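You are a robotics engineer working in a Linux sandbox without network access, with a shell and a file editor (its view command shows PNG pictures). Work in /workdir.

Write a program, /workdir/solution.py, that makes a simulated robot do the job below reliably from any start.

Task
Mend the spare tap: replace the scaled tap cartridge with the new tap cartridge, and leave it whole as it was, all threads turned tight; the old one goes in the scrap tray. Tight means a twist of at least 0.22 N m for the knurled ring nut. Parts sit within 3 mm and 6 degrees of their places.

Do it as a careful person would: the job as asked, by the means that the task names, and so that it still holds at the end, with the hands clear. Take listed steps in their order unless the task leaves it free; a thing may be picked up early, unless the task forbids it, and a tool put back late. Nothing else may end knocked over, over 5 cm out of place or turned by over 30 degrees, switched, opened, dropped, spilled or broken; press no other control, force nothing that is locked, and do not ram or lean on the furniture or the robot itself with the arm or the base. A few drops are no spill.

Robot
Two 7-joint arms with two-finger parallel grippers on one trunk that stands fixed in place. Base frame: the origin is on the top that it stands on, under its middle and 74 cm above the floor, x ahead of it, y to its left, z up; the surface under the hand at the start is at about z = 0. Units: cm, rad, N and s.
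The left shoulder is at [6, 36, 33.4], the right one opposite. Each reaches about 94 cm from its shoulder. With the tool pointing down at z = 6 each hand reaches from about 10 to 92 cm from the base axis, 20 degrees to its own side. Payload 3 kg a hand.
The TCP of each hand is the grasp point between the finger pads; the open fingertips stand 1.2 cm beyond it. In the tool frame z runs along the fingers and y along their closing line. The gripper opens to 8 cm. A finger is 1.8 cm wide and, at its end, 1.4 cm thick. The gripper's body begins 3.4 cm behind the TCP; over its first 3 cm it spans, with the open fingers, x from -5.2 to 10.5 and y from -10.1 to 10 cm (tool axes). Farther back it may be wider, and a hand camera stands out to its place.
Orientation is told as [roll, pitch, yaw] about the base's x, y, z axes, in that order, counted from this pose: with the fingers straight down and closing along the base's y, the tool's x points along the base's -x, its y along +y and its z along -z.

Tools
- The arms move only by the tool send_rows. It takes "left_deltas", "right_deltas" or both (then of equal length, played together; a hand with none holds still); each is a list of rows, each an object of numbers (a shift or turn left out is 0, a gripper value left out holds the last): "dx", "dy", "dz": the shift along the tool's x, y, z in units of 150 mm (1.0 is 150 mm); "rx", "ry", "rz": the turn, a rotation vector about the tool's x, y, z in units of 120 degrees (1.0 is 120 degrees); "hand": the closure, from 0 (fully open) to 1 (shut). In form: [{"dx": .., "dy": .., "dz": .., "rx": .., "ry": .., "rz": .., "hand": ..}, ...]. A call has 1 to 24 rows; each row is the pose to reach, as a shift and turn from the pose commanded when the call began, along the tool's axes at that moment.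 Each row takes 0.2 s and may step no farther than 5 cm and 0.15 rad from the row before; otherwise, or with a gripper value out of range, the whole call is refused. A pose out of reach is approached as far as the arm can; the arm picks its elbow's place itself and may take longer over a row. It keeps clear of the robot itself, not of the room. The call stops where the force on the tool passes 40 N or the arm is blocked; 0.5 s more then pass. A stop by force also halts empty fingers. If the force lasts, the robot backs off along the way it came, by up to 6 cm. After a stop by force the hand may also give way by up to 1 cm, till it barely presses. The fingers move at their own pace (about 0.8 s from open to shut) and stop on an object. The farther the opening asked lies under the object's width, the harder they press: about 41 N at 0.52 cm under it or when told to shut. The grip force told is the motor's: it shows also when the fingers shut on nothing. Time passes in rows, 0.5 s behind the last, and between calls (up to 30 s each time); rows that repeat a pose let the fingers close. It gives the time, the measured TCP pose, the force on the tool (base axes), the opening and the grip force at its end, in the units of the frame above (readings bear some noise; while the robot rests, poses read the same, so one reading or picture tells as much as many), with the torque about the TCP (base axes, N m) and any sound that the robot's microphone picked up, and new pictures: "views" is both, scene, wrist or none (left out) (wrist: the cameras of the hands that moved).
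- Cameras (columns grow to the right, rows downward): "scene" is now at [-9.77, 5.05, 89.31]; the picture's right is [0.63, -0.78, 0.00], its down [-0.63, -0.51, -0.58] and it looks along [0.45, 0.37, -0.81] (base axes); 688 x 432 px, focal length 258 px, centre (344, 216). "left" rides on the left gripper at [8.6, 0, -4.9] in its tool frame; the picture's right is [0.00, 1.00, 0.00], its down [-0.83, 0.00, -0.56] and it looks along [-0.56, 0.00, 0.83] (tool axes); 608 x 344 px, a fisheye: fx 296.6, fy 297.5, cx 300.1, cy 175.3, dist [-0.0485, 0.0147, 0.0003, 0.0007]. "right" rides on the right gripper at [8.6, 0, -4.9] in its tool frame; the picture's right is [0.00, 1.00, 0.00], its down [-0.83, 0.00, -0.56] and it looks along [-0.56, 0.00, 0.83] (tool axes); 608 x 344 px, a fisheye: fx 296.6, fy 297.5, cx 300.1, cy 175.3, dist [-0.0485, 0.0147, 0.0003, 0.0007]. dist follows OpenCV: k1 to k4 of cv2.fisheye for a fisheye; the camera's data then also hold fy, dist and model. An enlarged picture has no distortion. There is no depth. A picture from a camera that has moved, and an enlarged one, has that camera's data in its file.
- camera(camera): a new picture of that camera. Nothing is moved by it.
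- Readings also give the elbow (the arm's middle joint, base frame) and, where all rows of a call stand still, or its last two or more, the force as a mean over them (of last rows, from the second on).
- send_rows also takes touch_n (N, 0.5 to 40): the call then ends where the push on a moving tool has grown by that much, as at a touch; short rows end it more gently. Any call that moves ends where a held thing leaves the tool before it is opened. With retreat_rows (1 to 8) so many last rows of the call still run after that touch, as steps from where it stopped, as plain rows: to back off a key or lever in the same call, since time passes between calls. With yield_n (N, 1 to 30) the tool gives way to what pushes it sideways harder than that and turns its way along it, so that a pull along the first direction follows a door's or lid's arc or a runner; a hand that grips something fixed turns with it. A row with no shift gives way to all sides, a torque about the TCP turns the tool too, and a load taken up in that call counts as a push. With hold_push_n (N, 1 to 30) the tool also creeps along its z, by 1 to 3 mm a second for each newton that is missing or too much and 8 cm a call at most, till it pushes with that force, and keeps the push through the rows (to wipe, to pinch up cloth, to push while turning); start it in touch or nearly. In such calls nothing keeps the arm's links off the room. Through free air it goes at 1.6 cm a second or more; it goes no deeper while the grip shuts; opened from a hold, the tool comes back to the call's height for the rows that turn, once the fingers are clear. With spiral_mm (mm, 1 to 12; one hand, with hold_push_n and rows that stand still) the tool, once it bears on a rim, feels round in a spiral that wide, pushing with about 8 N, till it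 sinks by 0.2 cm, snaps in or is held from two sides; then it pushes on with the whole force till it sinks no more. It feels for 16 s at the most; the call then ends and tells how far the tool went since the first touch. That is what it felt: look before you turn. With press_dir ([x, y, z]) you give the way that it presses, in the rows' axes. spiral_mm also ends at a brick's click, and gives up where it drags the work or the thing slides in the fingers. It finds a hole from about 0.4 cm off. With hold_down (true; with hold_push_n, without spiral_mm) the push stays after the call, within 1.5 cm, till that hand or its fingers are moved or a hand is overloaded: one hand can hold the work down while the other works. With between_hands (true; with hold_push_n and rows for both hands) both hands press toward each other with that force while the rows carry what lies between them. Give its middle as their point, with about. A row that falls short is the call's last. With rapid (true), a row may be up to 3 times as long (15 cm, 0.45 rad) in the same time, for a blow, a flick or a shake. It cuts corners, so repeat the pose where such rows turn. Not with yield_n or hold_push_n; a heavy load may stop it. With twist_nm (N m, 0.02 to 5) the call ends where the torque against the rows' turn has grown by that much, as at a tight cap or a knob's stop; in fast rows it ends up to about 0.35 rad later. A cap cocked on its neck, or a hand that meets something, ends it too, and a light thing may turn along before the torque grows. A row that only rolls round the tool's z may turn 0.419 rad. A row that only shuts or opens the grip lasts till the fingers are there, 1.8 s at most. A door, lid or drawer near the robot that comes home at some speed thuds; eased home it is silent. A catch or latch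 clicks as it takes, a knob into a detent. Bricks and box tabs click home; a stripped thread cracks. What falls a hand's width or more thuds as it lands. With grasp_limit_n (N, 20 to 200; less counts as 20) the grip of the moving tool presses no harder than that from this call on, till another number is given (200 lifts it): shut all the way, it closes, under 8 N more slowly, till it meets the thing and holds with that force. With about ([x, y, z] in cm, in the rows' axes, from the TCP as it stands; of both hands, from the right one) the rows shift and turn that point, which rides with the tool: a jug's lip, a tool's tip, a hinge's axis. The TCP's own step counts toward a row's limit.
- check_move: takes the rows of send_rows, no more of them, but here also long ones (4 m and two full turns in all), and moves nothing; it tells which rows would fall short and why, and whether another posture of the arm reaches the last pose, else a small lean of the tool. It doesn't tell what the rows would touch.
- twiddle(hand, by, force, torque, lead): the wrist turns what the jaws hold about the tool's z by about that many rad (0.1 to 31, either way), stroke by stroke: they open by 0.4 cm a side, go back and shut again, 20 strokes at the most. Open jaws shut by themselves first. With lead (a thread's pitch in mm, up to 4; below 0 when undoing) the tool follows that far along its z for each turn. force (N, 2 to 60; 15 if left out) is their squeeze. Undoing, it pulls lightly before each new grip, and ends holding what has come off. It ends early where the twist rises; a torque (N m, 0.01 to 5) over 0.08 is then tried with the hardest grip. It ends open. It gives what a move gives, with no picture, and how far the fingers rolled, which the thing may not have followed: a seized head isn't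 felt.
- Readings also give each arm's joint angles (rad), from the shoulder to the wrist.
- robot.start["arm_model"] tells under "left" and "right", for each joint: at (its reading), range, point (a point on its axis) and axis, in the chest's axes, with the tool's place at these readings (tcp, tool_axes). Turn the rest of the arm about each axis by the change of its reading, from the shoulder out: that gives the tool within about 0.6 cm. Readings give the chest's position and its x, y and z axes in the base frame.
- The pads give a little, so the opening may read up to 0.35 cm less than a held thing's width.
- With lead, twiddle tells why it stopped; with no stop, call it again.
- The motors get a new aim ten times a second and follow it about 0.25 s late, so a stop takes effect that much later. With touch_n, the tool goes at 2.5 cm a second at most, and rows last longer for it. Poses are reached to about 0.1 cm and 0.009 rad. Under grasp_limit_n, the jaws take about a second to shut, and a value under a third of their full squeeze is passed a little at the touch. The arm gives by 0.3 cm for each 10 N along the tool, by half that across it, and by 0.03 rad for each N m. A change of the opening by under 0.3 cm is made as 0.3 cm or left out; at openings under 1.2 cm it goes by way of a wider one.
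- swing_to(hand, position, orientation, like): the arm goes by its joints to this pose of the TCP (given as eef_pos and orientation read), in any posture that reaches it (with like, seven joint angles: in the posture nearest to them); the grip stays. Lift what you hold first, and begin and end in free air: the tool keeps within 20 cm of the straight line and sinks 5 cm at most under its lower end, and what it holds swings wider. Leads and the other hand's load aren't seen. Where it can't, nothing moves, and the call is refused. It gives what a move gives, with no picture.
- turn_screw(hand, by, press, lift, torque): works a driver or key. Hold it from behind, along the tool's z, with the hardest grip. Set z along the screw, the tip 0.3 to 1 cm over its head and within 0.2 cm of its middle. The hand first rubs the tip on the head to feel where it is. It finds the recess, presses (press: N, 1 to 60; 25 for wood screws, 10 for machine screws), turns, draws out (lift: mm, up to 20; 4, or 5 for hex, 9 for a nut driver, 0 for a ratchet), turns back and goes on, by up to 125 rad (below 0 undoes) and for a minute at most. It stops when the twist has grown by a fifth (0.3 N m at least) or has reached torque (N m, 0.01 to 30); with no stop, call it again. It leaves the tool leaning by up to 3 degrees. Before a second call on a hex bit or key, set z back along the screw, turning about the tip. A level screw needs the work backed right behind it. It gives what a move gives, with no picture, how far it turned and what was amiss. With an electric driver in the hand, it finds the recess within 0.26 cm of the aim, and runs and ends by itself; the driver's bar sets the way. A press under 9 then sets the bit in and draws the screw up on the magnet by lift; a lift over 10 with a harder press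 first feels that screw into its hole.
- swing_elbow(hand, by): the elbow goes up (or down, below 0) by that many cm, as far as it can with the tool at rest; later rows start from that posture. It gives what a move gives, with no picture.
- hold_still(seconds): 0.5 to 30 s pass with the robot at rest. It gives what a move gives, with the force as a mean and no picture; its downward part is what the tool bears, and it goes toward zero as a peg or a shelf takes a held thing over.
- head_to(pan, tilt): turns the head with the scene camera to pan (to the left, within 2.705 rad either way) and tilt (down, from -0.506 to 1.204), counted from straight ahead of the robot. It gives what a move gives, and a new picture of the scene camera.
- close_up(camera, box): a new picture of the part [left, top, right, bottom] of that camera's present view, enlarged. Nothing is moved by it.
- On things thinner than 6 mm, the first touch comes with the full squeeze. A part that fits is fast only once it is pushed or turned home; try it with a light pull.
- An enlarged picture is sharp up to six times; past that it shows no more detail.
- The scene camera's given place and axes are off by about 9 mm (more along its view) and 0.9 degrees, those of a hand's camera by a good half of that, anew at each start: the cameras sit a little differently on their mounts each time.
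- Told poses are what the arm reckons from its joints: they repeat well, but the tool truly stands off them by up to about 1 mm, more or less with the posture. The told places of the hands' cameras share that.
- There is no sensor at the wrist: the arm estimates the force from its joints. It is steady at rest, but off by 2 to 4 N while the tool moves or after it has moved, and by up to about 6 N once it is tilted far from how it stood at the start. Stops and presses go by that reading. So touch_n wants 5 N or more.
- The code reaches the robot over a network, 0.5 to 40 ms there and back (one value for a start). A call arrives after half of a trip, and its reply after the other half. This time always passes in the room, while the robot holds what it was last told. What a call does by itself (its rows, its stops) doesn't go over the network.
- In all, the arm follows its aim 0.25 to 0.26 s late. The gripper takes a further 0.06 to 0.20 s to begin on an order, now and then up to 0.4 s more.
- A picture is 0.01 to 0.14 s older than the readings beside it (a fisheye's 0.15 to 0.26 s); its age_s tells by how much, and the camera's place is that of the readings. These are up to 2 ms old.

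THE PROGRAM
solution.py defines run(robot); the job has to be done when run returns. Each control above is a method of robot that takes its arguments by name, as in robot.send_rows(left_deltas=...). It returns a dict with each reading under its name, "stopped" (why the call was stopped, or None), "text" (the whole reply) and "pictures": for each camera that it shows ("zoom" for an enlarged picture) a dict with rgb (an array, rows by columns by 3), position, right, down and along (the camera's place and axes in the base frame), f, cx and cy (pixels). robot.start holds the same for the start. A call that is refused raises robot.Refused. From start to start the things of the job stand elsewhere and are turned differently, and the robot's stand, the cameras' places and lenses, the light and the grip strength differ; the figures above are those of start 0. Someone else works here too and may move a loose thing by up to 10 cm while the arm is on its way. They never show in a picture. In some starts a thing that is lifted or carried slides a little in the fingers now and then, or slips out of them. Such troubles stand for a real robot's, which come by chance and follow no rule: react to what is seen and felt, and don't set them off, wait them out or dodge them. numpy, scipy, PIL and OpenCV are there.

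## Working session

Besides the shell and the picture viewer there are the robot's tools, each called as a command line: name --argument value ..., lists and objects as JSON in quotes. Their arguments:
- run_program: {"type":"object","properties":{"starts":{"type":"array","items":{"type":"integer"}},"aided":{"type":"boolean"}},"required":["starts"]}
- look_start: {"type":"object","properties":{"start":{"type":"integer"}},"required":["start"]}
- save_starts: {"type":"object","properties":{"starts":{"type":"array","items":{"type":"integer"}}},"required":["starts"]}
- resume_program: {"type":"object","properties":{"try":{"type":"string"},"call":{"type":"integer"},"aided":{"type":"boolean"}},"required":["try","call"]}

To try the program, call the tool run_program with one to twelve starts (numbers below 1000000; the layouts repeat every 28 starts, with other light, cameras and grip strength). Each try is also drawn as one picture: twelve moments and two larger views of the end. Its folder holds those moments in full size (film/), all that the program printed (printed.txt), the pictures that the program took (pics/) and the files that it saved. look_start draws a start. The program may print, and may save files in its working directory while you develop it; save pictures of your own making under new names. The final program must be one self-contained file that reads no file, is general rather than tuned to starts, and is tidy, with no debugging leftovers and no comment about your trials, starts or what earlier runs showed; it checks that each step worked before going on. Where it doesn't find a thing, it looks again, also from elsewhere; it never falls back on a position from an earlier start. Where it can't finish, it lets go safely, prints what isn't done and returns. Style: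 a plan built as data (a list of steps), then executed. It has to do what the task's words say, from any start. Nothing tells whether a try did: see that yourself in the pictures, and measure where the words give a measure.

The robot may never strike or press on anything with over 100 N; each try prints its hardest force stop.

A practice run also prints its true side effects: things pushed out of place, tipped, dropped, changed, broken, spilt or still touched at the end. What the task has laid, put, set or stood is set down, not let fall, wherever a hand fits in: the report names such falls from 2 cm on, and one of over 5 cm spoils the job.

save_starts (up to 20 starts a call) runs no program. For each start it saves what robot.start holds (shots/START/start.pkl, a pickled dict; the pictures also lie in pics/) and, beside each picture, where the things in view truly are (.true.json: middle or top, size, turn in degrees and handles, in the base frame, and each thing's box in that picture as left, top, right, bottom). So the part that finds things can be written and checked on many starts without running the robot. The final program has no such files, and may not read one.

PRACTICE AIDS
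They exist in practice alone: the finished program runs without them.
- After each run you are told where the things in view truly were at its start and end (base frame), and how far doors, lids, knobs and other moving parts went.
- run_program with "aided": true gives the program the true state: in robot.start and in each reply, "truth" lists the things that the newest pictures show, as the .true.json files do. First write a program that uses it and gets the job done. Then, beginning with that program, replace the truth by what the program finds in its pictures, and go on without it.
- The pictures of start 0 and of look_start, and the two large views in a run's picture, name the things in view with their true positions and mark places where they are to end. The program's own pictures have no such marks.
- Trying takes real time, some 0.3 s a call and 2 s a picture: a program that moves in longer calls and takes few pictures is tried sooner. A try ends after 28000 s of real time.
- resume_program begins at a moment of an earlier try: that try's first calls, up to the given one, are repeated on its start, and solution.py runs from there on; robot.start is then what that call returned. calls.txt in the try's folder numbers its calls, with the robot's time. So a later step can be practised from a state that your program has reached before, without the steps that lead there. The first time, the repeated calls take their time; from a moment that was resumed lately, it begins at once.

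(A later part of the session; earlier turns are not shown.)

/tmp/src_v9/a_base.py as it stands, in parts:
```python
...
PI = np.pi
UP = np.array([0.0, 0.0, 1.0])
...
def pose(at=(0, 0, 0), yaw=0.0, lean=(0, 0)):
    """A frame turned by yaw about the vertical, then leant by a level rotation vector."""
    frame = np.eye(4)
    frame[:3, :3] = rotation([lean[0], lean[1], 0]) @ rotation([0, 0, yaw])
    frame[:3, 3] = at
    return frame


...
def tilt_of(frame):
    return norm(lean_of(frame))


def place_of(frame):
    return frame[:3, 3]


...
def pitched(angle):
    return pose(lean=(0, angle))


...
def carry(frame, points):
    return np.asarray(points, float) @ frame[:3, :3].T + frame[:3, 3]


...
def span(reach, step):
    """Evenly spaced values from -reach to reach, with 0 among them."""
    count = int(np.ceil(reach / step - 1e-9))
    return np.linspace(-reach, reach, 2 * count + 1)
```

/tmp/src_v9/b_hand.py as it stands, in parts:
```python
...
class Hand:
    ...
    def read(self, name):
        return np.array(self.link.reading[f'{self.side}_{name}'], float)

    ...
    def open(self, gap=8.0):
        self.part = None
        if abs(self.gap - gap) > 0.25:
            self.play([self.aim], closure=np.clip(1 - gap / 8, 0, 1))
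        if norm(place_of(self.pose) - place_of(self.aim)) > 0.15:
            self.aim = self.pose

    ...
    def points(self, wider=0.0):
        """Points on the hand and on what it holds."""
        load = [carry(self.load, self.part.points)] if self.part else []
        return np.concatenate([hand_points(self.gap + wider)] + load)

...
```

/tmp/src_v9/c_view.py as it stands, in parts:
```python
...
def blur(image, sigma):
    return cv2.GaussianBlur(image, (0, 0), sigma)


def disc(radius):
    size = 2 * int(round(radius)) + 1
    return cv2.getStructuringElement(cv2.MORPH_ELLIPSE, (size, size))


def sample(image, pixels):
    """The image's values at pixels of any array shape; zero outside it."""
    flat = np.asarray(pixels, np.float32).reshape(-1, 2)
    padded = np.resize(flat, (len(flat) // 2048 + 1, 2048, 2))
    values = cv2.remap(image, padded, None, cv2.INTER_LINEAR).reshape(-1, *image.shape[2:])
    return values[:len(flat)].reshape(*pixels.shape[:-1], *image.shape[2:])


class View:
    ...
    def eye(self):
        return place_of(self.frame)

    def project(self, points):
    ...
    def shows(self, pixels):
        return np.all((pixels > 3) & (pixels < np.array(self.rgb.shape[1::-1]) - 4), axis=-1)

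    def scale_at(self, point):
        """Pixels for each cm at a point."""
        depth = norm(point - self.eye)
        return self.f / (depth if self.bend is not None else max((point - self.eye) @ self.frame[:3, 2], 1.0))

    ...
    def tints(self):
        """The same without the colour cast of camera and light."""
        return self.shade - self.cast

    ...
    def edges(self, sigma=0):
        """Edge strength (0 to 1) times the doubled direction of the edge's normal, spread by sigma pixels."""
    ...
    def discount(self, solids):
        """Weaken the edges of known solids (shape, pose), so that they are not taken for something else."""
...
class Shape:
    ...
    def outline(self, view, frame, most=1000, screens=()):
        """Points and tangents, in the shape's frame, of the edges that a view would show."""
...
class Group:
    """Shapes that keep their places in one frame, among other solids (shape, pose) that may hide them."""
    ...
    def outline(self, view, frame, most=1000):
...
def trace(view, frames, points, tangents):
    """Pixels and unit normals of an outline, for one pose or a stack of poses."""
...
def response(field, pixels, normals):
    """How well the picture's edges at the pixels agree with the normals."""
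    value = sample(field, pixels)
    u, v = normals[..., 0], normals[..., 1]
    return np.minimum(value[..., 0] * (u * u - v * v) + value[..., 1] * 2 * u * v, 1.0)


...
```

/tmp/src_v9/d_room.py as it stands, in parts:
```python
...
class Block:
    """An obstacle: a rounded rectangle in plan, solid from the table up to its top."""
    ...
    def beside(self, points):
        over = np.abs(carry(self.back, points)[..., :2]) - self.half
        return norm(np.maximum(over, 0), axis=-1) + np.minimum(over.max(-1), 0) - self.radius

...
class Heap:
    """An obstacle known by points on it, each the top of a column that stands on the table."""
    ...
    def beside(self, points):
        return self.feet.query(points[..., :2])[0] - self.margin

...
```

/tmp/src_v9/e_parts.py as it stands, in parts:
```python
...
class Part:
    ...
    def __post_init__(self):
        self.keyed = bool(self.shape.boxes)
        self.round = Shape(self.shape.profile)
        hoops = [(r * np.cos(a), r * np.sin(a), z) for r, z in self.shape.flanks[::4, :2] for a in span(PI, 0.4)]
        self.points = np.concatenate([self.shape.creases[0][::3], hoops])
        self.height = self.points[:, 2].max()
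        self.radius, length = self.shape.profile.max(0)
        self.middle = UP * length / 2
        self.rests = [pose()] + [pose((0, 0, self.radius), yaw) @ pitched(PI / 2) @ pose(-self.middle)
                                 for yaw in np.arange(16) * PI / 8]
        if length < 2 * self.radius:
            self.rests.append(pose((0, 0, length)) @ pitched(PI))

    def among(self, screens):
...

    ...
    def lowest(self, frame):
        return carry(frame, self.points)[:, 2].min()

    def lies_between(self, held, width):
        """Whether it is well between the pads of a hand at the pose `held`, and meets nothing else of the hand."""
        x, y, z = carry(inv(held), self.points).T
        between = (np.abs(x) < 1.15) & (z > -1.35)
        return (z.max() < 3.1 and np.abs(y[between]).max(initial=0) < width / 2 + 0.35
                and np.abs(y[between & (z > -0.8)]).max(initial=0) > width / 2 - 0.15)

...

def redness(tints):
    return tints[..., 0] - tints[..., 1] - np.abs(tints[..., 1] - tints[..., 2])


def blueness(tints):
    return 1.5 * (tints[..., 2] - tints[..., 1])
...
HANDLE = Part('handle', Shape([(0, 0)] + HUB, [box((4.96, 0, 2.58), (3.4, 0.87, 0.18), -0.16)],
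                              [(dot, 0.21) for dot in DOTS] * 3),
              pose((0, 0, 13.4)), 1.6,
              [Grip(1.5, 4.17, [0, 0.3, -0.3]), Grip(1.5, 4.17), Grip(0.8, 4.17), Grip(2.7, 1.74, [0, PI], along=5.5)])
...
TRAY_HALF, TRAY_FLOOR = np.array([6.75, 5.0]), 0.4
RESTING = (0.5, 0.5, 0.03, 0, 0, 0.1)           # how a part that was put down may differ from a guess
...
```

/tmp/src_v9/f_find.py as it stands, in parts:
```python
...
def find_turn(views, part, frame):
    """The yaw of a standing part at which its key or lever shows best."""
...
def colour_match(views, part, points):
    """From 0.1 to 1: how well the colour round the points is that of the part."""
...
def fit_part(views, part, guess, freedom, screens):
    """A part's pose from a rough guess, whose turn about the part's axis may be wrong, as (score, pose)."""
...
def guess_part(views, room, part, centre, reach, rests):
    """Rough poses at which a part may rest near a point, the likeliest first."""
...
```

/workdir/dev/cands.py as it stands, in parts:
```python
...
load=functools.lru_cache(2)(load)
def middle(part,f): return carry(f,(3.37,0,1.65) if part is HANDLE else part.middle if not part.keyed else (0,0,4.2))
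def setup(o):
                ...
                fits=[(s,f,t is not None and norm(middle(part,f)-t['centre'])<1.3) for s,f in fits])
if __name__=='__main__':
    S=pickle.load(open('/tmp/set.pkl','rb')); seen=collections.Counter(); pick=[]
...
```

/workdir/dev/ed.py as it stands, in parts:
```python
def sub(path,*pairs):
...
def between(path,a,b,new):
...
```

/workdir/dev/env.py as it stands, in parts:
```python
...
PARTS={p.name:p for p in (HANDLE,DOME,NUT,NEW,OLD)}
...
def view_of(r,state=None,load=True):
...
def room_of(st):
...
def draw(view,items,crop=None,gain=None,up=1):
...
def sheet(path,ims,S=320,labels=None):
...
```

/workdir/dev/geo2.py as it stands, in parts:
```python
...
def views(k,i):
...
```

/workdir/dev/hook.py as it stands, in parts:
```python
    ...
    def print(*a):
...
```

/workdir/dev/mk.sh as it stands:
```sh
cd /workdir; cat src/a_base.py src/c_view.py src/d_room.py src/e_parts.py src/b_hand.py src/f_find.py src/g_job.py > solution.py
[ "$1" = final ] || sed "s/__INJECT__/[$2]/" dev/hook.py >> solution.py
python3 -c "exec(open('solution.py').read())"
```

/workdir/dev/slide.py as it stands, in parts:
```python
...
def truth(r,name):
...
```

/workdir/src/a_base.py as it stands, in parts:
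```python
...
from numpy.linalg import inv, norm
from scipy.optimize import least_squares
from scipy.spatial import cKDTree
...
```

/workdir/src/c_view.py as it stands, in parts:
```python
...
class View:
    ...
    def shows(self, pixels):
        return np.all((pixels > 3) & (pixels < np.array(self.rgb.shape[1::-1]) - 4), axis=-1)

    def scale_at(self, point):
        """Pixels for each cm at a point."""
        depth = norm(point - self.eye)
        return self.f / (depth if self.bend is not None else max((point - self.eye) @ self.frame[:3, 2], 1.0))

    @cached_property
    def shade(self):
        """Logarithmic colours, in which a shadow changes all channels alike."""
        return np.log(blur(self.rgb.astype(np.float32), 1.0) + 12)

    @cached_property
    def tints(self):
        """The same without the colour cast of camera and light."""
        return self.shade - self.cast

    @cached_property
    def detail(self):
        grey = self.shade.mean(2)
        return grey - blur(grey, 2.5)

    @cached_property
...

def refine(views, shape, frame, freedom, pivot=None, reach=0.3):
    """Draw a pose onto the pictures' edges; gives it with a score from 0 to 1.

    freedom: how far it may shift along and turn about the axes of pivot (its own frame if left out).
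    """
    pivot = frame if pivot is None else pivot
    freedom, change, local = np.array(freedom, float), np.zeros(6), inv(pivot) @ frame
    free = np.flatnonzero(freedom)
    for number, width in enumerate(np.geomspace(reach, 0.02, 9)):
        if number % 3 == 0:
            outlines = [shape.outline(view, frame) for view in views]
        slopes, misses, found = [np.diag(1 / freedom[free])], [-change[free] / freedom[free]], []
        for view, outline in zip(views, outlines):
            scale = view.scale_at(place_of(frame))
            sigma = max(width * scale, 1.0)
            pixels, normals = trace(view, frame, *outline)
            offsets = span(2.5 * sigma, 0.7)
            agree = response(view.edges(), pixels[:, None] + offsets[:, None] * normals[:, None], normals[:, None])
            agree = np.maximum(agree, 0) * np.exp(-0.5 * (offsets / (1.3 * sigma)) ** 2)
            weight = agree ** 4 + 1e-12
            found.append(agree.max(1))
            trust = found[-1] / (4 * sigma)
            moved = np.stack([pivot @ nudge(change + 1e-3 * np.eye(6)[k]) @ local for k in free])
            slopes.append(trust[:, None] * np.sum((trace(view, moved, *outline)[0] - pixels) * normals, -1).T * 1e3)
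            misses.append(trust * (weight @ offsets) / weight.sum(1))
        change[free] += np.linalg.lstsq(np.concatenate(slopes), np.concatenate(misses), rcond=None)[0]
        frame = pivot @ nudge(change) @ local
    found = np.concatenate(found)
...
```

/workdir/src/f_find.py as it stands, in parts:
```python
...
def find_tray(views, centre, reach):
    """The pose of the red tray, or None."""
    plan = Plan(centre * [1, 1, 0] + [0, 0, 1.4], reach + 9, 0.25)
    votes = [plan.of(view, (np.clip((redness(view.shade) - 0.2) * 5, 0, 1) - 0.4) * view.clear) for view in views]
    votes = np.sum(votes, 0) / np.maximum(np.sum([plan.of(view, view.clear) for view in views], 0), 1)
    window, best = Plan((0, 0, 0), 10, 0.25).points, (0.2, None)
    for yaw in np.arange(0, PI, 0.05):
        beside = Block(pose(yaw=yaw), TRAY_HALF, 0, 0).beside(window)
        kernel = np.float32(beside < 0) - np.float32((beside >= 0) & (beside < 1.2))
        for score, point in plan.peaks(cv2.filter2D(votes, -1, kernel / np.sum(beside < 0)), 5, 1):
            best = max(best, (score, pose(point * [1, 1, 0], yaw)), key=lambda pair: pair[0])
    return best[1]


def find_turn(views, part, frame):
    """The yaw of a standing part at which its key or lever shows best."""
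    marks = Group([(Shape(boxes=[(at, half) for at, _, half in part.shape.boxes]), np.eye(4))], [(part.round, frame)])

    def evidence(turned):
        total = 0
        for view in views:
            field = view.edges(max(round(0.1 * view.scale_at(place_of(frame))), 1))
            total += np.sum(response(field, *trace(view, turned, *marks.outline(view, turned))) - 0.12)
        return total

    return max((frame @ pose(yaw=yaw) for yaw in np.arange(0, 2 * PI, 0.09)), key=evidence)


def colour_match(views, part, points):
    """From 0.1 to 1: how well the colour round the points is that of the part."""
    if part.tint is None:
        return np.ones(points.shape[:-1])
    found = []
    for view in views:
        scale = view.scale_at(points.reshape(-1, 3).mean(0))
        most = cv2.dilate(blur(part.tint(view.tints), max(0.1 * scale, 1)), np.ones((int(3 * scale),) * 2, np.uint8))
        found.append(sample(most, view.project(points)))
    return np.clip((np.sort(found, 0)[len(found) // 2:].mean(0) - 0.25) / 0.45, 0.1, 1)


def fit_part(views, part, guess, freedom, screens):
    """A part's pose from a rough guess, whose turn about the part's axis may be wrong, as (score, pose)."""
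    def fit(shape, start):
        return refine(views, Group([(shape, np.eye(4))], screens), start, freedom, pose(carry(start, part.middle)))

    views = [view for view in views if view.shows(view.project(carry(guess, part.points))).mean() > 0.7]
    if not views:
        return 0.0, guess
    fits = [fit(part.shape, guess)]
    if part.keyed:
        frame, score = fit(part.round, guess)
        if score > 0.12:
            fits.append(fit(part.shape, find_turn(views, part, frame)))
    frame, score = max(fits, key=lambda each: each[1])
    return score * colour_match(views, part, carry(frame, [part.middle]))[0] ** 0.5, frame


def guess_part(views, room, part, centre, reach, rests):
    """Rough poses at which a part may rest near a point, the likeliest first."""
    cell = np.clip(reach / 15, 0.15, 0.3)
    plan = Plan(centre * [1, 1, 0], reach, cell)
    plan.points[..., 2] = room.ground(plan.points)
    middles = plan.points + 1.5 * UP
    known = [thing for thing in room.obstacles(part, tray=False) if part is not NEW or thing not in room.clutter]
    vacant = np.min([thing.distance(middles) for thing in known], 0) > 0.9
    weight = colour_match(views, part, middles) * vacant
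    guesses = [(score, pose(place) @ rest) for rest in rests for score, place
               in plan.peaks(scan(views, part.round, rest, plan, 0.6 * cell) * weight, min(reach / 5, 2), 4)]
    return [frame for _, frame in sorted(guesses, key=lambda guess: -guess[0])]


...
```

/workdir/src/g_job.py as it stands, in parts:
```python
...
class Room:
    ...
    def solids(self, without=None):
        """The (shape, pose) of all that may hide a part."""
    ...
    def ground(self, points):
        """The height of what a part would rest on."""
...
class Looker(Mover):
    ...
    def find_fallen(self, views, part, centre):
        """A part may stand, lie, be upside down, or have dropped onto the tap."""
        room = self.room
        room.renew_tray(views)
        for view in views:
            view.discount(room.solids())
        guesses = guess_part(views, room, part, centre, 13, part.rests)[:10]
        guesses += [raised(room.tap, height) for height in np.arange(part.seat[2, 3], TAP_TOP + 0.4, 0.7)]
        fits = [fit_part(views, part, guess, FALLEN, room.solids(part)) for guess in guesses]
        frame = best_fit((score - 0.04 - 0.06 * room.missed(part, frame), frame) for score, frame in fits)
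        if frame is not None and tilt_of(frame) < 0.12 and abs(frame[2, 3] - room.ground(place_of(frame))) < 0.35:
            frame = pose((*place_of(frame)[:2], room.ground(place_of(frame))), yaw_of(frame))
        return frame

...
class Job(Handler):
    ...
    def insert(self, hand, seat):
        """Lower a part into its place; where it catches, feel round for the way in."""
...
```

```bash
cd /workdir; sed -n 28,60p dev/env.py; cat > dev/cands3.py <<'E'
__file__='x'
src=open('/workdir/dev/cands.py').read().split("if __name__")[0]; exec(src)
C=pickle.load(open(sys.argv[1],'rb')); ims=[]
for i in map(int,sys.argv[2:]):
    o=C[i]; views,room,part,centre=setup(o)
    s,f,ok=max(o['fits'],key=lambda t:t[0]); t=[x for x in o['fits'] if x[2]]
    items=[(part.shape,f)]+([(part.shape,max(t,key=lambda x:x[0])[1])] if t and not ok else [])
    for v in views[:3]:
        im=draw(v,items,crop=260); cv2.putText(im,f'{i} {s:.2f}',(3,14),0,0.5,(0,255,255),1); ims.append(im)
    ims+= [np.zeros_like(ims[-1])]*(3-len(views[:3]))
sheet(ims,'/workdir/pics/c.png',6)
E
python dev/cands3.py /tmp/c0.pkl 9 19 42 101 106 223 226 244 273 278 57 202
```

```text
        px=np.concatenate(allp); c=(px.min(0)+px.max(0))/2; h=(px.max(0)-px.min(0)).max()/2*1.15+10
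        im=cv2.getRectSubPix(im,(int(2*h),int(2*h)),tuple(map(float,c))); im=cv2.resize(im,(crop,crop),interpolation=cv2.INTER_AREA)
    return cv2.rotate(im,cv2.ROTATE_180)
def sheet(path,ims,S=320,labels=None):
    out=[]
    for i,im in enumerate(ims):
        k=S/max(im.shape[:2]); im=cv2.resize(im,None,fx=k,fy=k,interpolation=cv2.INTER_AREA); c=np.zeros((S,S,3),np.uint8); c[:im.shape[0],:im.shape[1]]=im[:S,:S]
        if labels: cv2.putText(c,labels[i],(3,13),0,0.42,(0,255,255),1)
        out.append(c)
    W=max(1,min(len(out),1300//S))
    while len(out)%W: out.append(out[0]*0)
    cv2.imwrite(path,np.vstack([np.hstack(out[i:i+W]) for i in range(0,len(out),W)]))
class Fake:
    class Refused(Exception): pass
    def __init__(self,start): self.start=start
    def check_move(self,**k): return dict(text='every row is in reach')
def job_at(run,n):
    L=load(run); layout=int(run.split('start')[1])%28
    job=Job(Fake(pickle.load(open(f'/workdir/shots/{layout}/start.pkl','rb'))))
    k=n-1
    while 'left_eef_pos' not in L[k]['reply']: k-=1
    job.link.reading=L[k]['reply']; st=L[min(n,len(L)-1)]['state']; room=job.room
    room.tap=st['tap']; room.tray=st['tray']; room.loose={PARTS[n]:f for n,f in st['loose'].items()}; room.mounted=[PARTS[n] for n in st['mounted']]
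    R=pickle.load(open(f'/workdir/runs/{run}/room.pkl','rb')); room.bare=R['bare']; room.plan=Plan(place_of(room.tap),36,0.5)
    if R['pts'] is not None: room.clutter=[Heap(R['pts'],0.5)]
    for h in job.hands:
        s=st['hands'][h.side]; h.aim=h.pose; h.mount=s['mount']; h.part=s['part'] and PARTS[s['part']]; h.load=s['load']; h.width=s['gap']
    return jobTraceback (most recent call last):
  File "/workdir/dev/cands3.py", line 11, in <module>
    sheet(ims,'/workdir/pics/c.png',6)
    ~~~~~^^^^^^^^^^^^^^^^^^^^^^^^^^^^^
  File "<string>", line 34, in sheet
AttributeError: 'str' object has no attribute 'shape'
```

```bash
cd /workdir; sed -i "s#sheet(ims,'/workdir/pics/c.png',6)#sheet('/workdir/pics/c.png',ims,215)#; s/crop=260/crop=215/" dev/cands3.py; python dev/cands3.py /tmp/c0.pkl 9 19 42 101 106 223 226 244 273 278 57 202
```

```text
(no output)
```

View /workdir/pics/c.png

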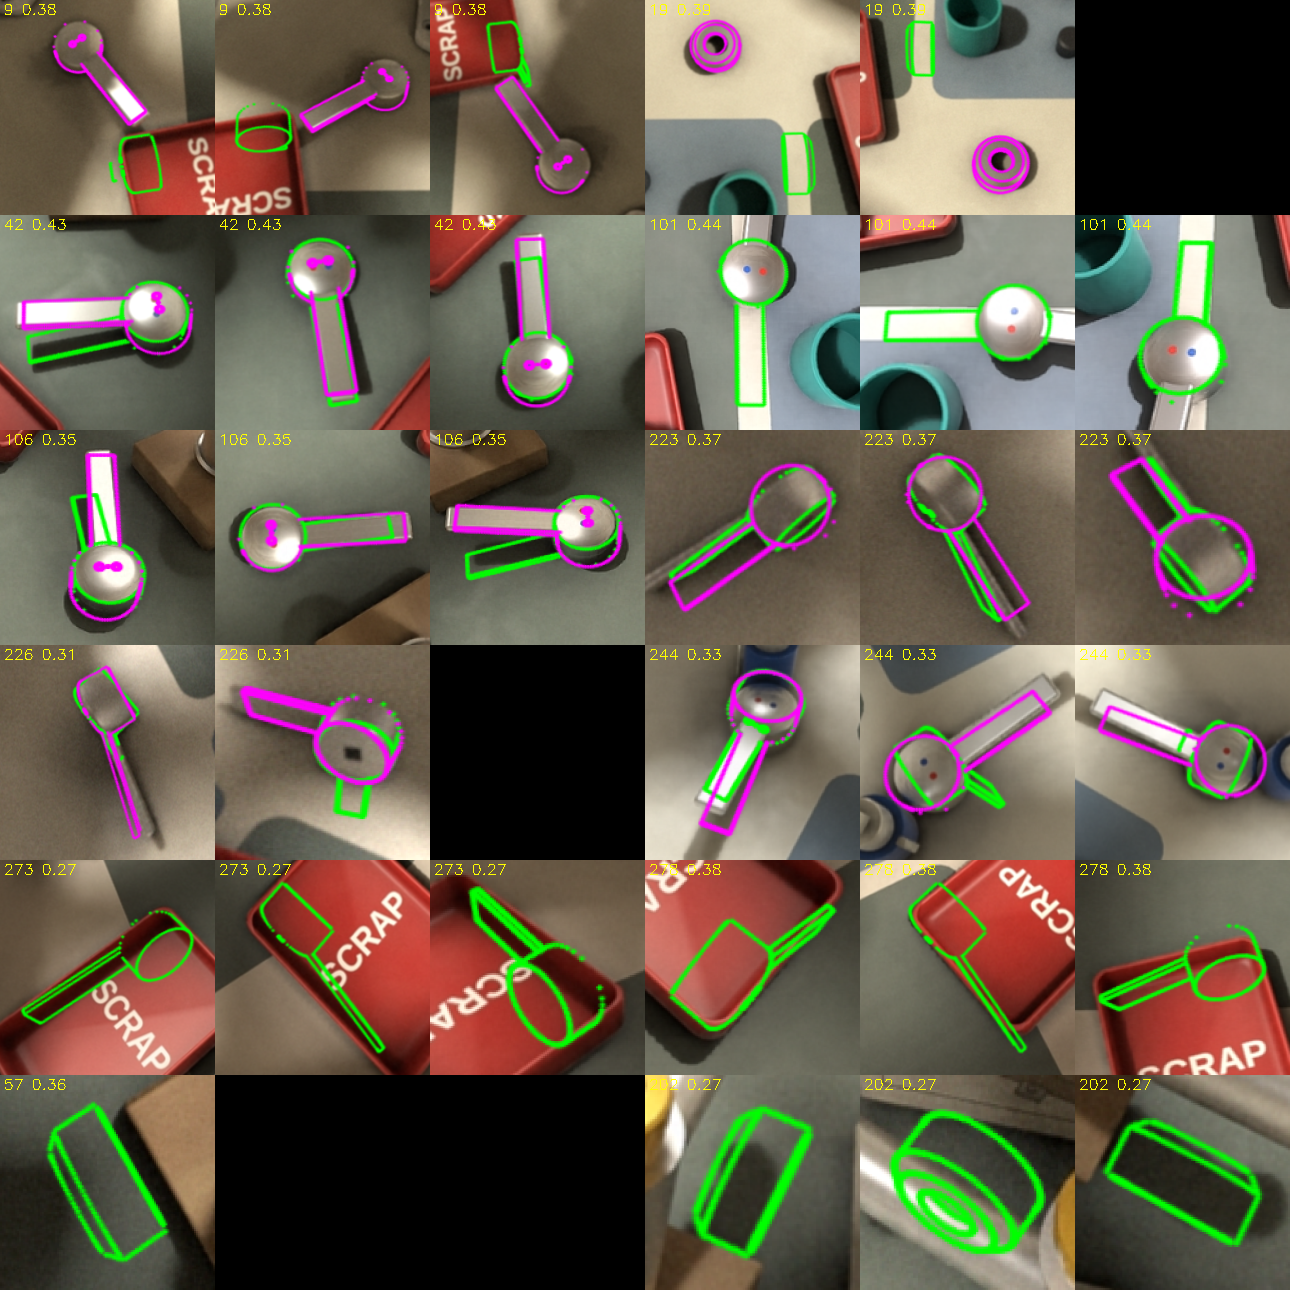

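```bash
cd /workdir; cat > dev/cands4.py <<'E'
"""Features of candidate fits."""
src=open('/workdir/dev/cands.py').read().split("if __name__")[0]; exec(src)
def feats(views,room,part,f):
    out=[]
    for v in views:
        if v.shows(v.project(carry(f,part.points))).mean()<=0.7: continue
        pts,tan=part.among(room.solids(part)).outline(v,f)
        if len(pts)<5: continue
        px,nm=trace(v,f,pts,tan); off=span(2.5,0.7)
        ag=(np.maximum(response(v.edges(),px[:,None]+off[:,None]*nm[:,None],nm[:,None]),0)*np.exp(-0.5*(off/1.3)**2)).max(1)
        sc=v.scale_at(place_of(f)); inner=v.project(carry(f,part.points))
        red=sample(redness(v.shade).astype(np.float32),inner)
        t=sample(v.tints,inner)
        # edge pixels round the part
        mask=np.zeros(v.rgb.shape[:2],np.uint8)
        for piece in part.shape.pieces: cv2.fillConvexPoly(mask,cv2.convexHull(v.project(carry(f,piece)).astype(np.int32)),1)
        rows,cols=np.nonzero(cv2.dilate(mask,disc(0.3*sc))); e=norm(v.edges()[rows,cols],axis=1); k=e>0.3
        d=cKDTree(px).query(np.c_[cols[k],rows[k]])[0] if k.any() else np.zeros(0)
        out.append(dict(px=px.astype(np.float32),nm=nm.astype(np.float32),ag=ag,sc=sc,red=red,tint=t,e=e[k],d=d))
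    return out
def work2(o):
    views,room,part,centre=setup(o); room.tray=o['tray']
    for v in views: v.discount(room.solids())
    return [dict(views=feats(views,room,part,f),col=colour_match(views,part,carry(f,[part.middle]))[0],low=part.lowest(f)-room.ground(carry(f,part.middle))) if s>0.15 else None for s,f,ok in o['fits']]
if __name__=='__main__':
    C=pickle.load(open(sys.argv[1],'rb'))
    with mp.Pool(2) as p: out=p.map(work2,C,4)
    pickle.dump(out,open(sys.argv[2],'wb'))
E
time python dev/cands4.py /tmp/c0.pkl /tmp/f0.pkl; ls -la /tmp/f0.pkl; python - <<'E'
import pickle
C=pickle.load(open('/tmp/c0.pkl','rb')); print(C[223]['true'],C[42]['true'],C[14]['true'],C[47]['true'])
E
```

```text
-rw-r--r-- 1 agent agent 148672728 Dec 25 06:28 /tmp/f0.pkl
{'name': 'tap handle', 'centre': [9.3, 13.2, 1.6], 'size': [10.8, 4.2, 3.4], 'yaw': 41.0, 'tilt': 90, 'foot_top_z': [-1.2, 4.5]} {'name': 'tap handle', 'centre': [35.1, 21.3, 1.7], 'size': [10.8, 4.2, 3.4], 'yaw': 4.0, 'tilt': 0, 'foot_top_z': [0.0, 3.4]} {'name': 'dome cover', 'centre': [25.0, 25.4, 3.1], 'size': [4.7, 4.7, 2.2], 'yaw': -101.0, 'tilt': 179, 'foot_top_z': [2.0, 4.2]} {'name': 'knurled ring nut', 'centre': [36.2, 18.0, 3.1], 'size': [3.7, 3.7, 2.3], 'yaw': 64.0, 'tilt': 180, 'foot_top_z': [2.0, 4.3]}
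real	1m54.417s
user	3m40.673s
sys	0m4.350s
```

```bash
cd /workdir; cat > dev/cands5.py <<'E'
src=open('/workdir/dev/cands.py').read().split("if __name__")[0]; exec(src)
C=pickle.load(open('/tmp/c0.pkl','rb')); F=pickle.load(open('/tmp/f0.pkl','rb'))
rows=[]
for i,(o,fs) in enumerate(zip(C,F)):
    part=PARTS[o['part']]; t=o['true']
    for (s,f,ok),x in zip(o['fits'],fs):
        if not x or not x['views']: continue
        if t is None: lab='ghost'
        else:
            d=norm(middle(part,f)-t['centre']); dt=abs(np.degrees(tilt_of(f))-t['tilt'])
            lab='good' if d<1.3 and dt<25 else 'near' if d<(5 if part.keyed else 2.5) else 'ghost'
        ded=[];bal=[];un=[]
        for v in x['views']:
            u=np.c_[v['px'],3*(v['nm'][:,0]**2-v['nm'][:,1]**2),6*v['nm'][:,0]*v['nm'][:,1]]
            w=1/cKDTree(u).query_ball_point(u,3.0,return_length=True); ded.append((w@v['ag'])/(w.sum()+3))
            a=np.arctan2(v['nm'][:,1],v['nm'][:,0]); 
            M=(v['nm'].T*(w*v['ag']))@v['nm']; N=(v['nm'].T*w)@v['nm']+1.5*np.eye(2)
            bal.append(np.linalg.eigvals(np.linalg.solve(N,M)).real.min())
            un.append((v['e']@(v['d']<2.0))/(v['e'].sum()+5))
        red=np.mean([np.mean(v['red']>0.35) for v in x['views']])
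        rows.append(dict(i=i,part=o['part'][:6],lab=lab,s=s,col=x['col']**0.5,ded=np.mean(ded),bal=np.mean(bal),mn=np.min(ded),ex=np.mean(un),red=red,low=x['low'],n=len(ded),tilt=tilt_of(f),intray=bool(Block(o['tray'],TRAY_HALF,0,0).beside(carry(f,part.middle))<0)))
pickle.dump(rows,open('/tmp/rows.pkl','wb'))
E
python dev/cands5.py; cat > dev/cands6.py <<'E'
import pickle,numpy as np,collections
np.set_printoptions(precision=2,suppress=True,linewidth=200)
R=pickle.load(open('/tmp/rows.pkl','rb'))
for part in sorted({r['part'] for r in R}):
  for lab in('good','near','ghost'):
    S=[r for r in R if r['part']==part and r['lab']==lab and r['s']>0.23]
    if S: print(part,lab,len(S),*[k+str(np.percentile([r[k] for r in S],[5,50,95])) for k in('s','ded','bal','ex','red','low')])
print(np.percentile([r['red'] for r in R if r['lab']=='good' and r['intray']],[5,50,95,100]))
E
python dev/cands6.py
```

```text
dome c good 28 s[0.26 0.41 0.51] ded[0.24 0.4  0.49] bal[0.21 0.37 0.46] ex[0.46 0.66 0.86] red[0.   0.   0.01] low[-0.27 -0.15  0.06]
dome c near 26 s[0.24 0.32 0.39] ded[0.23 0.3  0.38] bal[0.19 0.27 0.36] ex[0.45 0.58 0.65] red[0.   0.   0.01] low[-0.37 -0.15  0.03]
dome c ghost 79 s[0.23 0.25 0.32] ded[0.16 0.2  0.25] bal[0.01 0.07 0.16] ex[0.39 0.45 0.64] red[0.   0.68 0.98] low[-0.19 -0.04  0.09]
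handle good 50 s[0.29 0.41 0.54] ded[0.29 0.4  0.51] bal[0.16 0.29 0.43] ex[0.4  0.48 0.65] red[0.   0.   0.03] low[-1.01 -0.21  0.02]
handle near 89 s[0.23 0.28 0.42] ded[0.18 0.24 0.38] bal[0.11 0.18 0.31] ex[0.3  0.41 0.51] red[0.   0.   0.04] low[-6.54 -3.94 -0.31]
handle ghost 103 s[0.23 0.27 0.36] ded[0.17 0.22 0.29] bal[0.09 0.16 0.23] ex[0.3  0.41 0.54] red[0.   0.83 0.97] low[-6.44 -3.61 -0.02]
new ca good 111 s[0.25 0.41 0.49] ded[0.24 0.4  0.5 ] bal[0.22 0.33 0.42] ex[0.42 0.61 0.74] red[0. 0. 0.] low[-0.55 -0.23  0.03]
new ca near 56 s[0.23 0.26 0.32] ded[0.18 0.27 0.32] bal[0.12 0.23 0.26] ex[0.39 0.56 0.63] red[0.   0.   0.09] low[-0.47 -0.2   0.05]
ring n good 72 s[0.24 0.33 0.5 ] ded[0.23 0.31 0.5 ] bal[0.19 0.26 0.47] ex[0.48 0.57 0.78] red[0. 0. 0.] low[-0.25 -0.07  0.11]
ring n near 67 s[0.23 0.27 0.44] ded[0.21 0.26 0.43] bal[0.17 0.23 0.41] ex[0.47 0.54 0.69] red[0.   0.   0.02] low[-0.25 -0.03  0.14]
ring n ghost 15 s[0.24 0.29 0.52] ded[0.16 0.19 0.34] bal[0.01 0.02 0.09] ex[0.42 0.49 0.57] red[0.   0.23 0.69] low[-0.12 -0.04  0.02]
scaled good 62 s[0.24 0.32 0.39] ded[0.23 0.3  0.37] bal[0.19 0.27 0.34] ex[0.33 0.41 0.61] red[0.   0.   0.04] low[-0.51 -0.19  0.06]
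scaled near 11 s[0.23 0.24 0.28] ded[0.19 0.23 0.26] bal[0.12 0.18 0.25] ex[0.35 0.37 0.54] red[0.   0.   0.75] low[-0.35 -0.11  0.07]
scaled ghost 34 s[0.23 0.25 0.33] ded[0.17 0.22 0.31] bal[0.11 0.18 0.28] ex[0.27 0.42 0.65] red[0.01 0.81 0.99] low[-0.36 -0.03  0.09]
[0.02 0.03 0.05 0.06]
```

```bash
cd /workdir; python - <<'E'
import re
s=open('dev/cands5.py').read()
s=s.replace("ded=[];bal=[];un=[]","ded=[];bal=[];un=[];b0=[]").replace("            un.append(","            M=(v['nm'].T*(v['ag']))@v['nm']; N=(v['nm'].T)@v['nm']+5*np.eye(2); b0.append(np.linalg.eigvals(np.linalg.solve(N,M)).real.min())\n            un.append(").replace("bal=np.mean(bal),","bal=np.mean(bal),b0=np.mean(b0),")
open('dev/cands5.py','w').write(s)
E
python dev/cands5.py; cat > dev/cands7.py <<'E'
import pickle,numpy as np,collections
R=pickle.load(open('/tmp/rows.pkl','rb')); G=collections.defaultdict(list)
for r in R: G[r['i']].append(r)
def ev(name,fn,th,show=False):
    c=collections.Counter(); L=[]
    for i,rs in G.items():
        b=max(rs,key=fn); has=any(r['lab']=='good' for r in rs)
        k=b['lab'] if fn(b)>th else 'MISS' if has else 'none'; c[k]+=1
        if k in('MISS','ghost','near'): L.append((i,k,b['part'],round(fn(b),2)))
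    print(name,th,dict(sorted(c.items())))
    if show: print(L)
ok=lambda r:(r['red']<0.3)*(r['low']>-1.2)
ev('base',lambda r:r['s'],0.23)
ev('gates',lambda r:r['s']*ok(r),0.23,True)
for th in(0.15,0.17,0.19):
    ev('bal',lambda r:r['bal']*r['col']*ok(r),th)
    ev('b0',lambda r:r['b0']*r['col']*ok(r),th)
for th in(0.19,0.21,0.23):
    ev('min',lambda r:min(r['s'],1.4*r['b0']*r['col'])*ok(r),th)
    ev('geo',lambda r:np.sqrt(r['s']*r['b0']*r['col'])*ok(r),th-0.02,th==0.21)
E
python dev/cands7.py
```

```text
base 0.23 {'MISS': 4, 'ghost': 27, 'good': 219, 'near': 22, 'none': 10}
gates 0.23 {'MISS': 5, 'ghost': 8, 'good': 225, 'near': 20, 'none': 24}
[(11, 'near', 'handle', np.float64(0.42)), (14, 'near', 'dome c', np.float64(0.46)), (19, 'ghost', 'dome c', np.float64(0.39)), (21, 'near', 'ring n', np.float64(0.27)), (22, 'near', 'ring n', np.float64(0.42)), (27, 'ghost', 'dome c', np.float64(0.24)), (30, 'near', 'ring n', np.float64(0.45)), (31, 'near', 'ring n', np.float64(0.48)), (32, 'ghost', 'scaled', np.float64(0.29)), (33, 'ghost', 'scaled', np.float64(0.33)), (42, 'near', 'handle', np.float64(0.43)), (47, 'near', 'ring n', np.float64(0.5)), (48, 'ghost', 'scaled', np.float64(0.33)), (52, 'ghost', 'scaled', np.float64(0.37)), (57, 'ghost', 'dome c', np.float64(0.36)), (91, 'near', 'handle', np.float64(0.24)), (107, 'near', 'handle', np.float64(0.34)), (109, 'near', 'handle', np.float64(0.41)), (114, 'near', 'handle', np.float64(0.41)), (128, 'near', 'new ca', np.float64(0.24)), (181, 'MISS', 'scaled', np.float64(0.21)), (202, 'ghost', 'dome c', np.float64(0.27)), (205, 'near', 'ring n', np.float64(0.4)), (207, 'near', 'ring n', np.float64(0.42)), (214, 'MISS', 'scaled', np.float64(0.19)), (215, 'MISS', 'scaled', np.float64(0.22)), (224, 'near', 'handle', np.float64(0.27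)), (225, 'MISS', 'handle', np.float64(0.19)), (231, 'near', 'ring n', np.float64(0.27)), (244, 'near', 'handle', np.float64(0.32)), (246, 'near', 'handle', np.float64(0.36)), (259, 'near', 'handle', np.float64(0.38)), (270, 'MISS', 'ring n', np.float64(0.23))]
bal 0.15 {'MISS': 1, 'ghost': 6, 'good': 224, 'near': 25, 'none': 26}
b0 0.15 {'MISS': 1, 'ghost': 7, 'good': 225, 'near': 22, 'none': 27}
bal 0.17 {'MISS': 3, 'ghost': 5, 'good': 222, 'near': 23, 'none': 29}
b0 0.17 {'MISS': 3, 'ghost': 4, 'good': 225, 'near': 21, 'none': 29}
bal 0.19 {'MISS': 10, 'ghost': 4, 'good': 218, 'near': 21, 'none': 29}
b0 0.19 {'MISS': 8, 'ghost': 4, 'good': 220, 'near': 21, 'none': 29}
min 0.19 {'ghost': 4, 'good': 230, 'near': 21, 'none': 27}
geo 0.17 {'MISS': 1, 'ghost': 4, 'good': 229, 'near': 21, 'none': 27}
min 0.21 {'MISS': 4, 'ghost': 4, 'good': 227, 'near': 19, 'none': 28}
geo 0.19 {'MISS': 3, 'ghost': 4, 'good': 227, 'near': 20, 'none': 28}
[(9, 'near', 'handle', np.float64(0.32)), (11, 'near', 'handle', np.float64(0.35)), (14, 'near', 'dome c', np.float64(0.45)), (21, 'near', 'ring n', np.float64(0.26)), (22, 'near', 'ring n', np.float64(0.41)), (30, 'near', 'ring n', np.float64(0.42)), (31, 'near', 'ring n', np.float64(0.46)), (32, 'ghost', 'scaled', np.float64(0.27)), (33, 'ghost', 'scaled', np.float64(0.31)), (42, 'near', 'handle', np.float64(0.37)), (47, 'near', 'ring n', np.float64(0.48)), (48, 'ghost', 'scaled', np.float64(0.31)), (52, 'ghost', 'scaled', np.float64(0.35)), (102, 'near', 'handle', np.float64(0.29)), (107, 'near', 'handle', np.float64(0.28)), (115, 'near', 'handle', np.float64(0.25)), (128, 'near', 'new ca', np.float64(0.2)), (181, 'MISS', 'scaled', np.float64(0.18)), (205, 'near', 'ring n', np.float64(0.38)), (207, 'near', 'ring n', np.float64(0.4)), (214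, 'MISS', 'scaled', np.float64(0.18)), (224, 'near', 'handle', np.float64(0.23)), (225, 'MISS', 'handle', np.float64(0.16)), (231, 'near', 'ring n', np.float64(0.25)), (244, 'near', 'handle', np.float64(0.26)), (246, 'near', 'handle', np.float64(0.28)), (259, 'near', 'handle', np.float64(0.31))]
min 0.23 {'MISS': 6, 'ghost': 4, 'good': 225, 'near': 19, 'none': 28}
geo 0.21000000000000002 {'MISS': 5, 'ghost': 4, 'good': 225, 'near': 19, 'none': 29}
```

```bash
cd /workdir; python - <<'E'
import sys; sys.path.insert(0,'dev')
from ed import *
sub('a_base',"from scipy.optimize import","from scipy.linalg import eigvalsh\nfrom scipy.optimize import")
sub('c_view',"""    @cached_property
    def detail(self):""","""    @cached_property
    def red(self):
        \"\"\"1 where the picture has the colour of the scrap tray.\"\"\"
        red, green, blue = np.moveaxis(self.shade, 2, 0)
        return np.clip((red - green - np.abs(green - blue) - 0.2) * 5, 0, 1)

    @cached_property
    def detail(self):""",
"""def refine(views""","""def across(view, pixels, normals, sigma):
    \"\"\"Offsets along an outline's normals, and the edges found there, counted less the farther off they are.\"\"\"
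    offsets = span(2.5 * sigma, 0.7)
    agree = response(view.edges(), pixels[:, None] + offsets[:, None] * normals[:, None], normals[:, None])
    return offsets, np.maximum(agree, 0) * np.exp(-0.5 * (offsets / (1.3 * sigma)) ** 2)


def weakest_side(view, shape, frame):
    \"\"\"An outline's score in the direction in which it is poorest: low where it merely lies along some stripes.\"\"\"
    pixels, normals = trace(view, frame, *shape.outline(view, frame))
    found = across(view, pixels, normals, 1.0)[1].max(1)
    return eigvalsh(normals.T * found @ normals, normals.T @ normals + 5 * np.eye(2))[0]


def refine(views""",
"""            offsets = span(2.5 * sigma, 0.7)
            agree = response(view.edges(), pixels[:, None] + offsets[:, None] * normals[:, None], normals[:, None])
            agree = np.maximum(agree, 0) * np.exp(-0.5 * (offsets / (1.3 * sigma)) ** 2)
            weight""","""            offsets, agree = across(view, pixels, normals, sigma)
            weight""")
sub('e_parts',"""def redness(tints):
    return tints[..., 0] - tints[..., 1] - np.abs(tints[..., 1] - tints[..., 2])


""","",
"""    def lies_between(""","""    def sunk(self, frame):
        \"\"\"Whether a pose would put it through the table.\"\"\"
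        return self.lowest(frame) < -1.2

    def lies_between(""")
sub('f_find',"(np.clip((redness(view.shade) - 0.2) * 5, 0, 1) - 0.4)","(view.red - 0.4)",
"""    \"\"\"The yaw of a standing part at which its key or lever shows best.\"\"\"""","""    \"\"\"A part's pose with that turn about its axis at which its key or lever shows best.\"\"\"""",
"""    return max((frame @ pose(yaw=yaw) for yaw in np.arange(0, 2 * PI, 0.09)), key=evidence)""",
"""    turns = [frame @ pose(yaw=yaw) for yaw in np.arange(0, 2 * PI, 0.09)]
    return max((turned for turned in turns if not part.sunk(turned)), key=evidence, default=frame)""",
"""    if part.tint is None:
        return np.ones(points.shape[:-1])
    found = []
    for view in views:
        scale = view.scale_at(points.reshape(-1, 3).mean(0))
        most = cv2.dilate(blur(part.tint(view.tints), max(0.1 * scale, 1)), np.ones((int(3 * scale),) * 2, np.uint8))
        found.append(sample(most, view.project(points)))
    return np.clip((np.sort(found, 0)[len(found) // 2:].mean(0) - 0.25) / 0.45, 0.1, 1)
""","""    found = []
    for view in views:
        scale = view.scale_at(points.reshape(-1, 3).mean(0))
        if part.tint is None:
            match = (0.9 - cv2.blur(view.red, (int(3 * scale),) * 2)) / 0.4
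        else:
            tint = blur(part.tint(view.tints), max(0.1 * scale, 1))
            match = (cv2.dilate(tint, np.ones((int(3 * scale),) * 2, np.uint8)) - 0.25) / 0.45
        found.append(sample(match, view.project(points)))
    return np.clip(np.sort(found, 0)[len(found) // 2:].mean(0), 0.1, 1)
""")
between('f_find','def fit_part(','def guess_part(','''def fit_part(views, part, guess, freedom, screens):
    """A part's pose from a rough guess, whose turn about the part's axis may be wrong, as (score, pose)."""
    def fit(shape, start):
        group = Group([(shape, np.eye(4))], screens)
        frame, score = refine(views, group, start, freedom, pose(carry(start, part.middle)))
        return min(score, 1.5 * np.mean([weakest_side(view, group, frame) for view in views])), frame

    views = [view for view in views if view.shows(view.project(carry(guess, part.points))).mean() > 0.7]
    if not views:
        return 0.0, guess
    fits = [fit(part.shape, guess)]
    if part.keyed:
        score, frame = fit(part.round, guess)
        if score > 0.1:
            fits.append(fit(part.shape, find_turn(views, part, frame)))
    score, frame = max((each for each in fits if not part.sunk(each[1])), key=lambda each: each[0], default=(0, guess))
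    red = np.mean([sample(view.red, view.project(carry(frame, part.points))) for view in views])
    return score * (red < 0.35) * colour_match(views, part, carry(frame, [part.middle]))[0] ** 0.5, frame


''')
sub('e_parts',"""        self.rests = [pose()] + [pose((0, 0, self.radius), yaw) @ pitched(PI / 2) @ pose(-self.middle)
                                 for yaw in np.arange(16) * PI / 8]""","""        lying = pitched(PI / 2) @ pose(-self.middle, PI / 2)
        self.rests = [pose()] + [pose((0, 0, self.radius), yaw) @ lying for yaw in np.arange(16) * PI / 8]""")
sub('g_job',"score - 0.04 - 0.06 *","score - 0.06 *")
E
grep -n "redness" src/*.py dev/*.py | cut -c1-120; sed -n 1,12p dev/env.py; cat dev/ed.py; sh dev/mk.sh
```

```text
dev/cands4.py:12:        red=sample(redness(v.shade).astype(np.float32),inner)
import sys, pickle, numpy as np, cv2
sys.path.insert(0,'/workdir/dev')
from logs import *; from mont import mont
_src=''.join(open(f'/workdir/src/{f}.py').read() for f in 'a_base c_view d_room e_parts b_hand f_find g_job'.split())
exec(compile(_src,'solution','exec'))
np.set_printoptions(precision=2,suppress=True,linewidth=200)
PARTS={p.name:p for p in (HANDLE,DOME,NUT,NEW,OLD)}
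def evs(run): return pickle.load(open(f'/workdir/runs/{run}/ev.pkl','rb'))
def view_of(r,state=None,load=True):
    st=(state or r['state'])['hands'][r['args']['camera']]; own=r['state']['hands'][r['args']['camera']] if r['state'] else st
    sc=[(finger_shape(own['gap']),own['pose'])]
    if own['part'] and load: sc.append((PARTS[own['part']].shape,own['pose']@own['load']))
def sub(path,*pairs):
    path='/workdir/src/'+path+'.py'; s=open(path).read()
    for a,b in zip(pairs[::2],pairs[1::2]):
        assert s.count(a)==1,(s.count(a),a)
        s=s.replace(a,b)
    open(path,'w').write(s)
def between(path,a,b,new):
    path='/workdir/src/'+path+'.py'; s=open(path).read()
    assert s.count(a)==1,(s.count(a),a)
    i=s.index(a); j=s.index(b,i+len(a)) if b else len(s)
    open(path,'w').write(s[:i]+new+s[j:])
```

```bash
cd /workdir; cat > dev/t_sight.py <<'E'
"""Replay logged sight_part calls."""
exec(open('/workdir/dev/env.py').read())
from slide import truth
import glob,os,multiprocessing as mp
cv2.setNumThreads(1)
def middle(part,f): return carry(f,(3.37,0,1.65) if part is HANDLE else part.middle if not part.keyed else (0,0,4.2))
def work(run):
    L=load(run); out=[]; R=pickle.load(open(f"/workdir/runs/{run}/room.pkl",'rb')); heap=[Heap(R['pts'],0.5)] if R['pts'] is not None else []
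    for r in L:
        last=r['tag'].split('/')[-1]
        if r['name']=='close_up' and last.startswith('sight_part'):
            part=PARTS[last.split(':')[2]]; room=room_of(r['state']); room.clutter=heap; views=[view_of(r)]
            known=room.loose[part]; mid=carry(known,part.middle); solids=room.solids(part)
            rest=pose(-mid*[1,1,0]-room.ground(mid)*UP)@known
            s,f=max((fit_part(views,part,g,RESTING,solids) for g in [known]+guess_part(views,room,part,mid,2.5,[rest])),key=lambda x:x[0])
            t=truth(r,part.name)
            out.append((run,r['n'],part.name,s,f,t,norm(middle(part,f)-t['centre']) if t else 99,norm(middle(part,known)-t['centre']) if t else 99))
    return out
if __name__=='__main__':
    runs=sorted(os.path.basename(p) for pre in sys.argv[2:] for p in glob.glob(f'/workdir/runs/{pre}*'))
    with mp.Pool(2) as p: out=sum(p.map(work,runs,1),[])
    pickle.dump(out,open(sys.argv[1],'wb'))
E
grep -n "sight_part" dev/*.py | head -5; time python dev/t_sight.py /tmp/s1.pkl 036_start9[0-1]; python - <<'E'
import pickle
for o in pickle.load(open('/tmp/s1.pkl','rb'))[:20]: print(o[1],o[2],round(o[3],2),round(o[6],2),round(o[7],2))
E
```

```text
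dev/t_sight.py:1:"""Replay logged sight_part calls."""
dev/t_sight.py:11:        if r['name']=='close_up' and last.startswith('sight_part'):
75 handle 0.5 0.07 0.07
101 dome cover 0.42 0.02 0.06
152 ring nut 0.47 0.08 0.08
179 scaled cartridge 0.37 0.11 0.09
184 new cartridge 0.49 0.19 0.15
189 new cartridge 0.46 0.19 0.19
194 new cartridge 0.46 0.2 0.19
211 new cartridge 0.48 0.23 0.22
216 new cartridge 0.47 0.25 0.23
220 new cartridge 0.43 0.23 0.25
243 ring nut 0.5 0.11 0.08
248 ring nut 0.4 0.13 0.11
301 dome cover 0.53 0.08 0.02
306 dome cover 0.47 0.11 0.08
330 handle 0.49 0.09 0.07
335 handle 0.48 0.1 0.09
73 handle 0.52 0.14 0.48
97 dome cover 0.53 0.11 0.09
148 ring nut 0.48 0.1 0.19
174 scaled cartridge 0.43 0.17 0.16
real	0m26.032s
user	0m50.634s
sys	0m0.272s
```

```bash
cd /workdir; timeout 570 python dev/t_sight.py /tmp/s1.pkl 031 036_start1 036_start8 036_start9[3-9] 035; python - <<'E'
import pickle,numpy as np
S=pickle.load(open('/tmp/s1.pkl','rb')); print(len(S))
for o in S:
    if o[7]<1.3 and (o[3]<0.26 or o[6]>0.8) or o[7]>=1.3 and o[3]>0.17: print(o[0],o[1],o[2],round(o[3],2),round(o[6],2),round(o[7],2),o[5] and o[5]['tilt'])
E
```

```text
598
031_start56 347 handle 0.25 1.67 6.79 0
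031_start56 352 handle 0.21 1.64 1.47 0
031_start59 94 handle 0.21 6.62 1.34 0
031_start59 129 handle 0.28 1.22 1.14 0
031_start59 133 handle 0.27 1.3 1.22 0
031_start59 219 handle 0.22 1.08 0.92 0
031_start59 223 handle 0.19 1.49 1.08 0
031_start61 90 handle 0.19 0.93 0.68 0
031_start61 94 handle 0.18 1.01 0.93 0
031_start61 103 handle 0.26 0.95 0.93 0
031_start61 108 handle 0.25 0.95 0.95 0
031_start61 112 handle 0.22 1.18 0.95 0
031_start63 373 new cartridge 0.25 0.46 0.46 90
035_start92 406 ring nut 0.15 0.59 0.57 77
035_start92 479 ring nut 0.25 0.38 0.14 77
035_start92 493 ring nut 0.24 0.37 0.38 77
036_start100 188 handle 0.17 25.13 25.24 0
```

```bash
cd /workdir; sh dev/mk.sh; (timeout 3400 python dev/cands.py /tmp/c1.pkl > /tmp/c1.log 2>&1 &)
```

```text
(no output)
```

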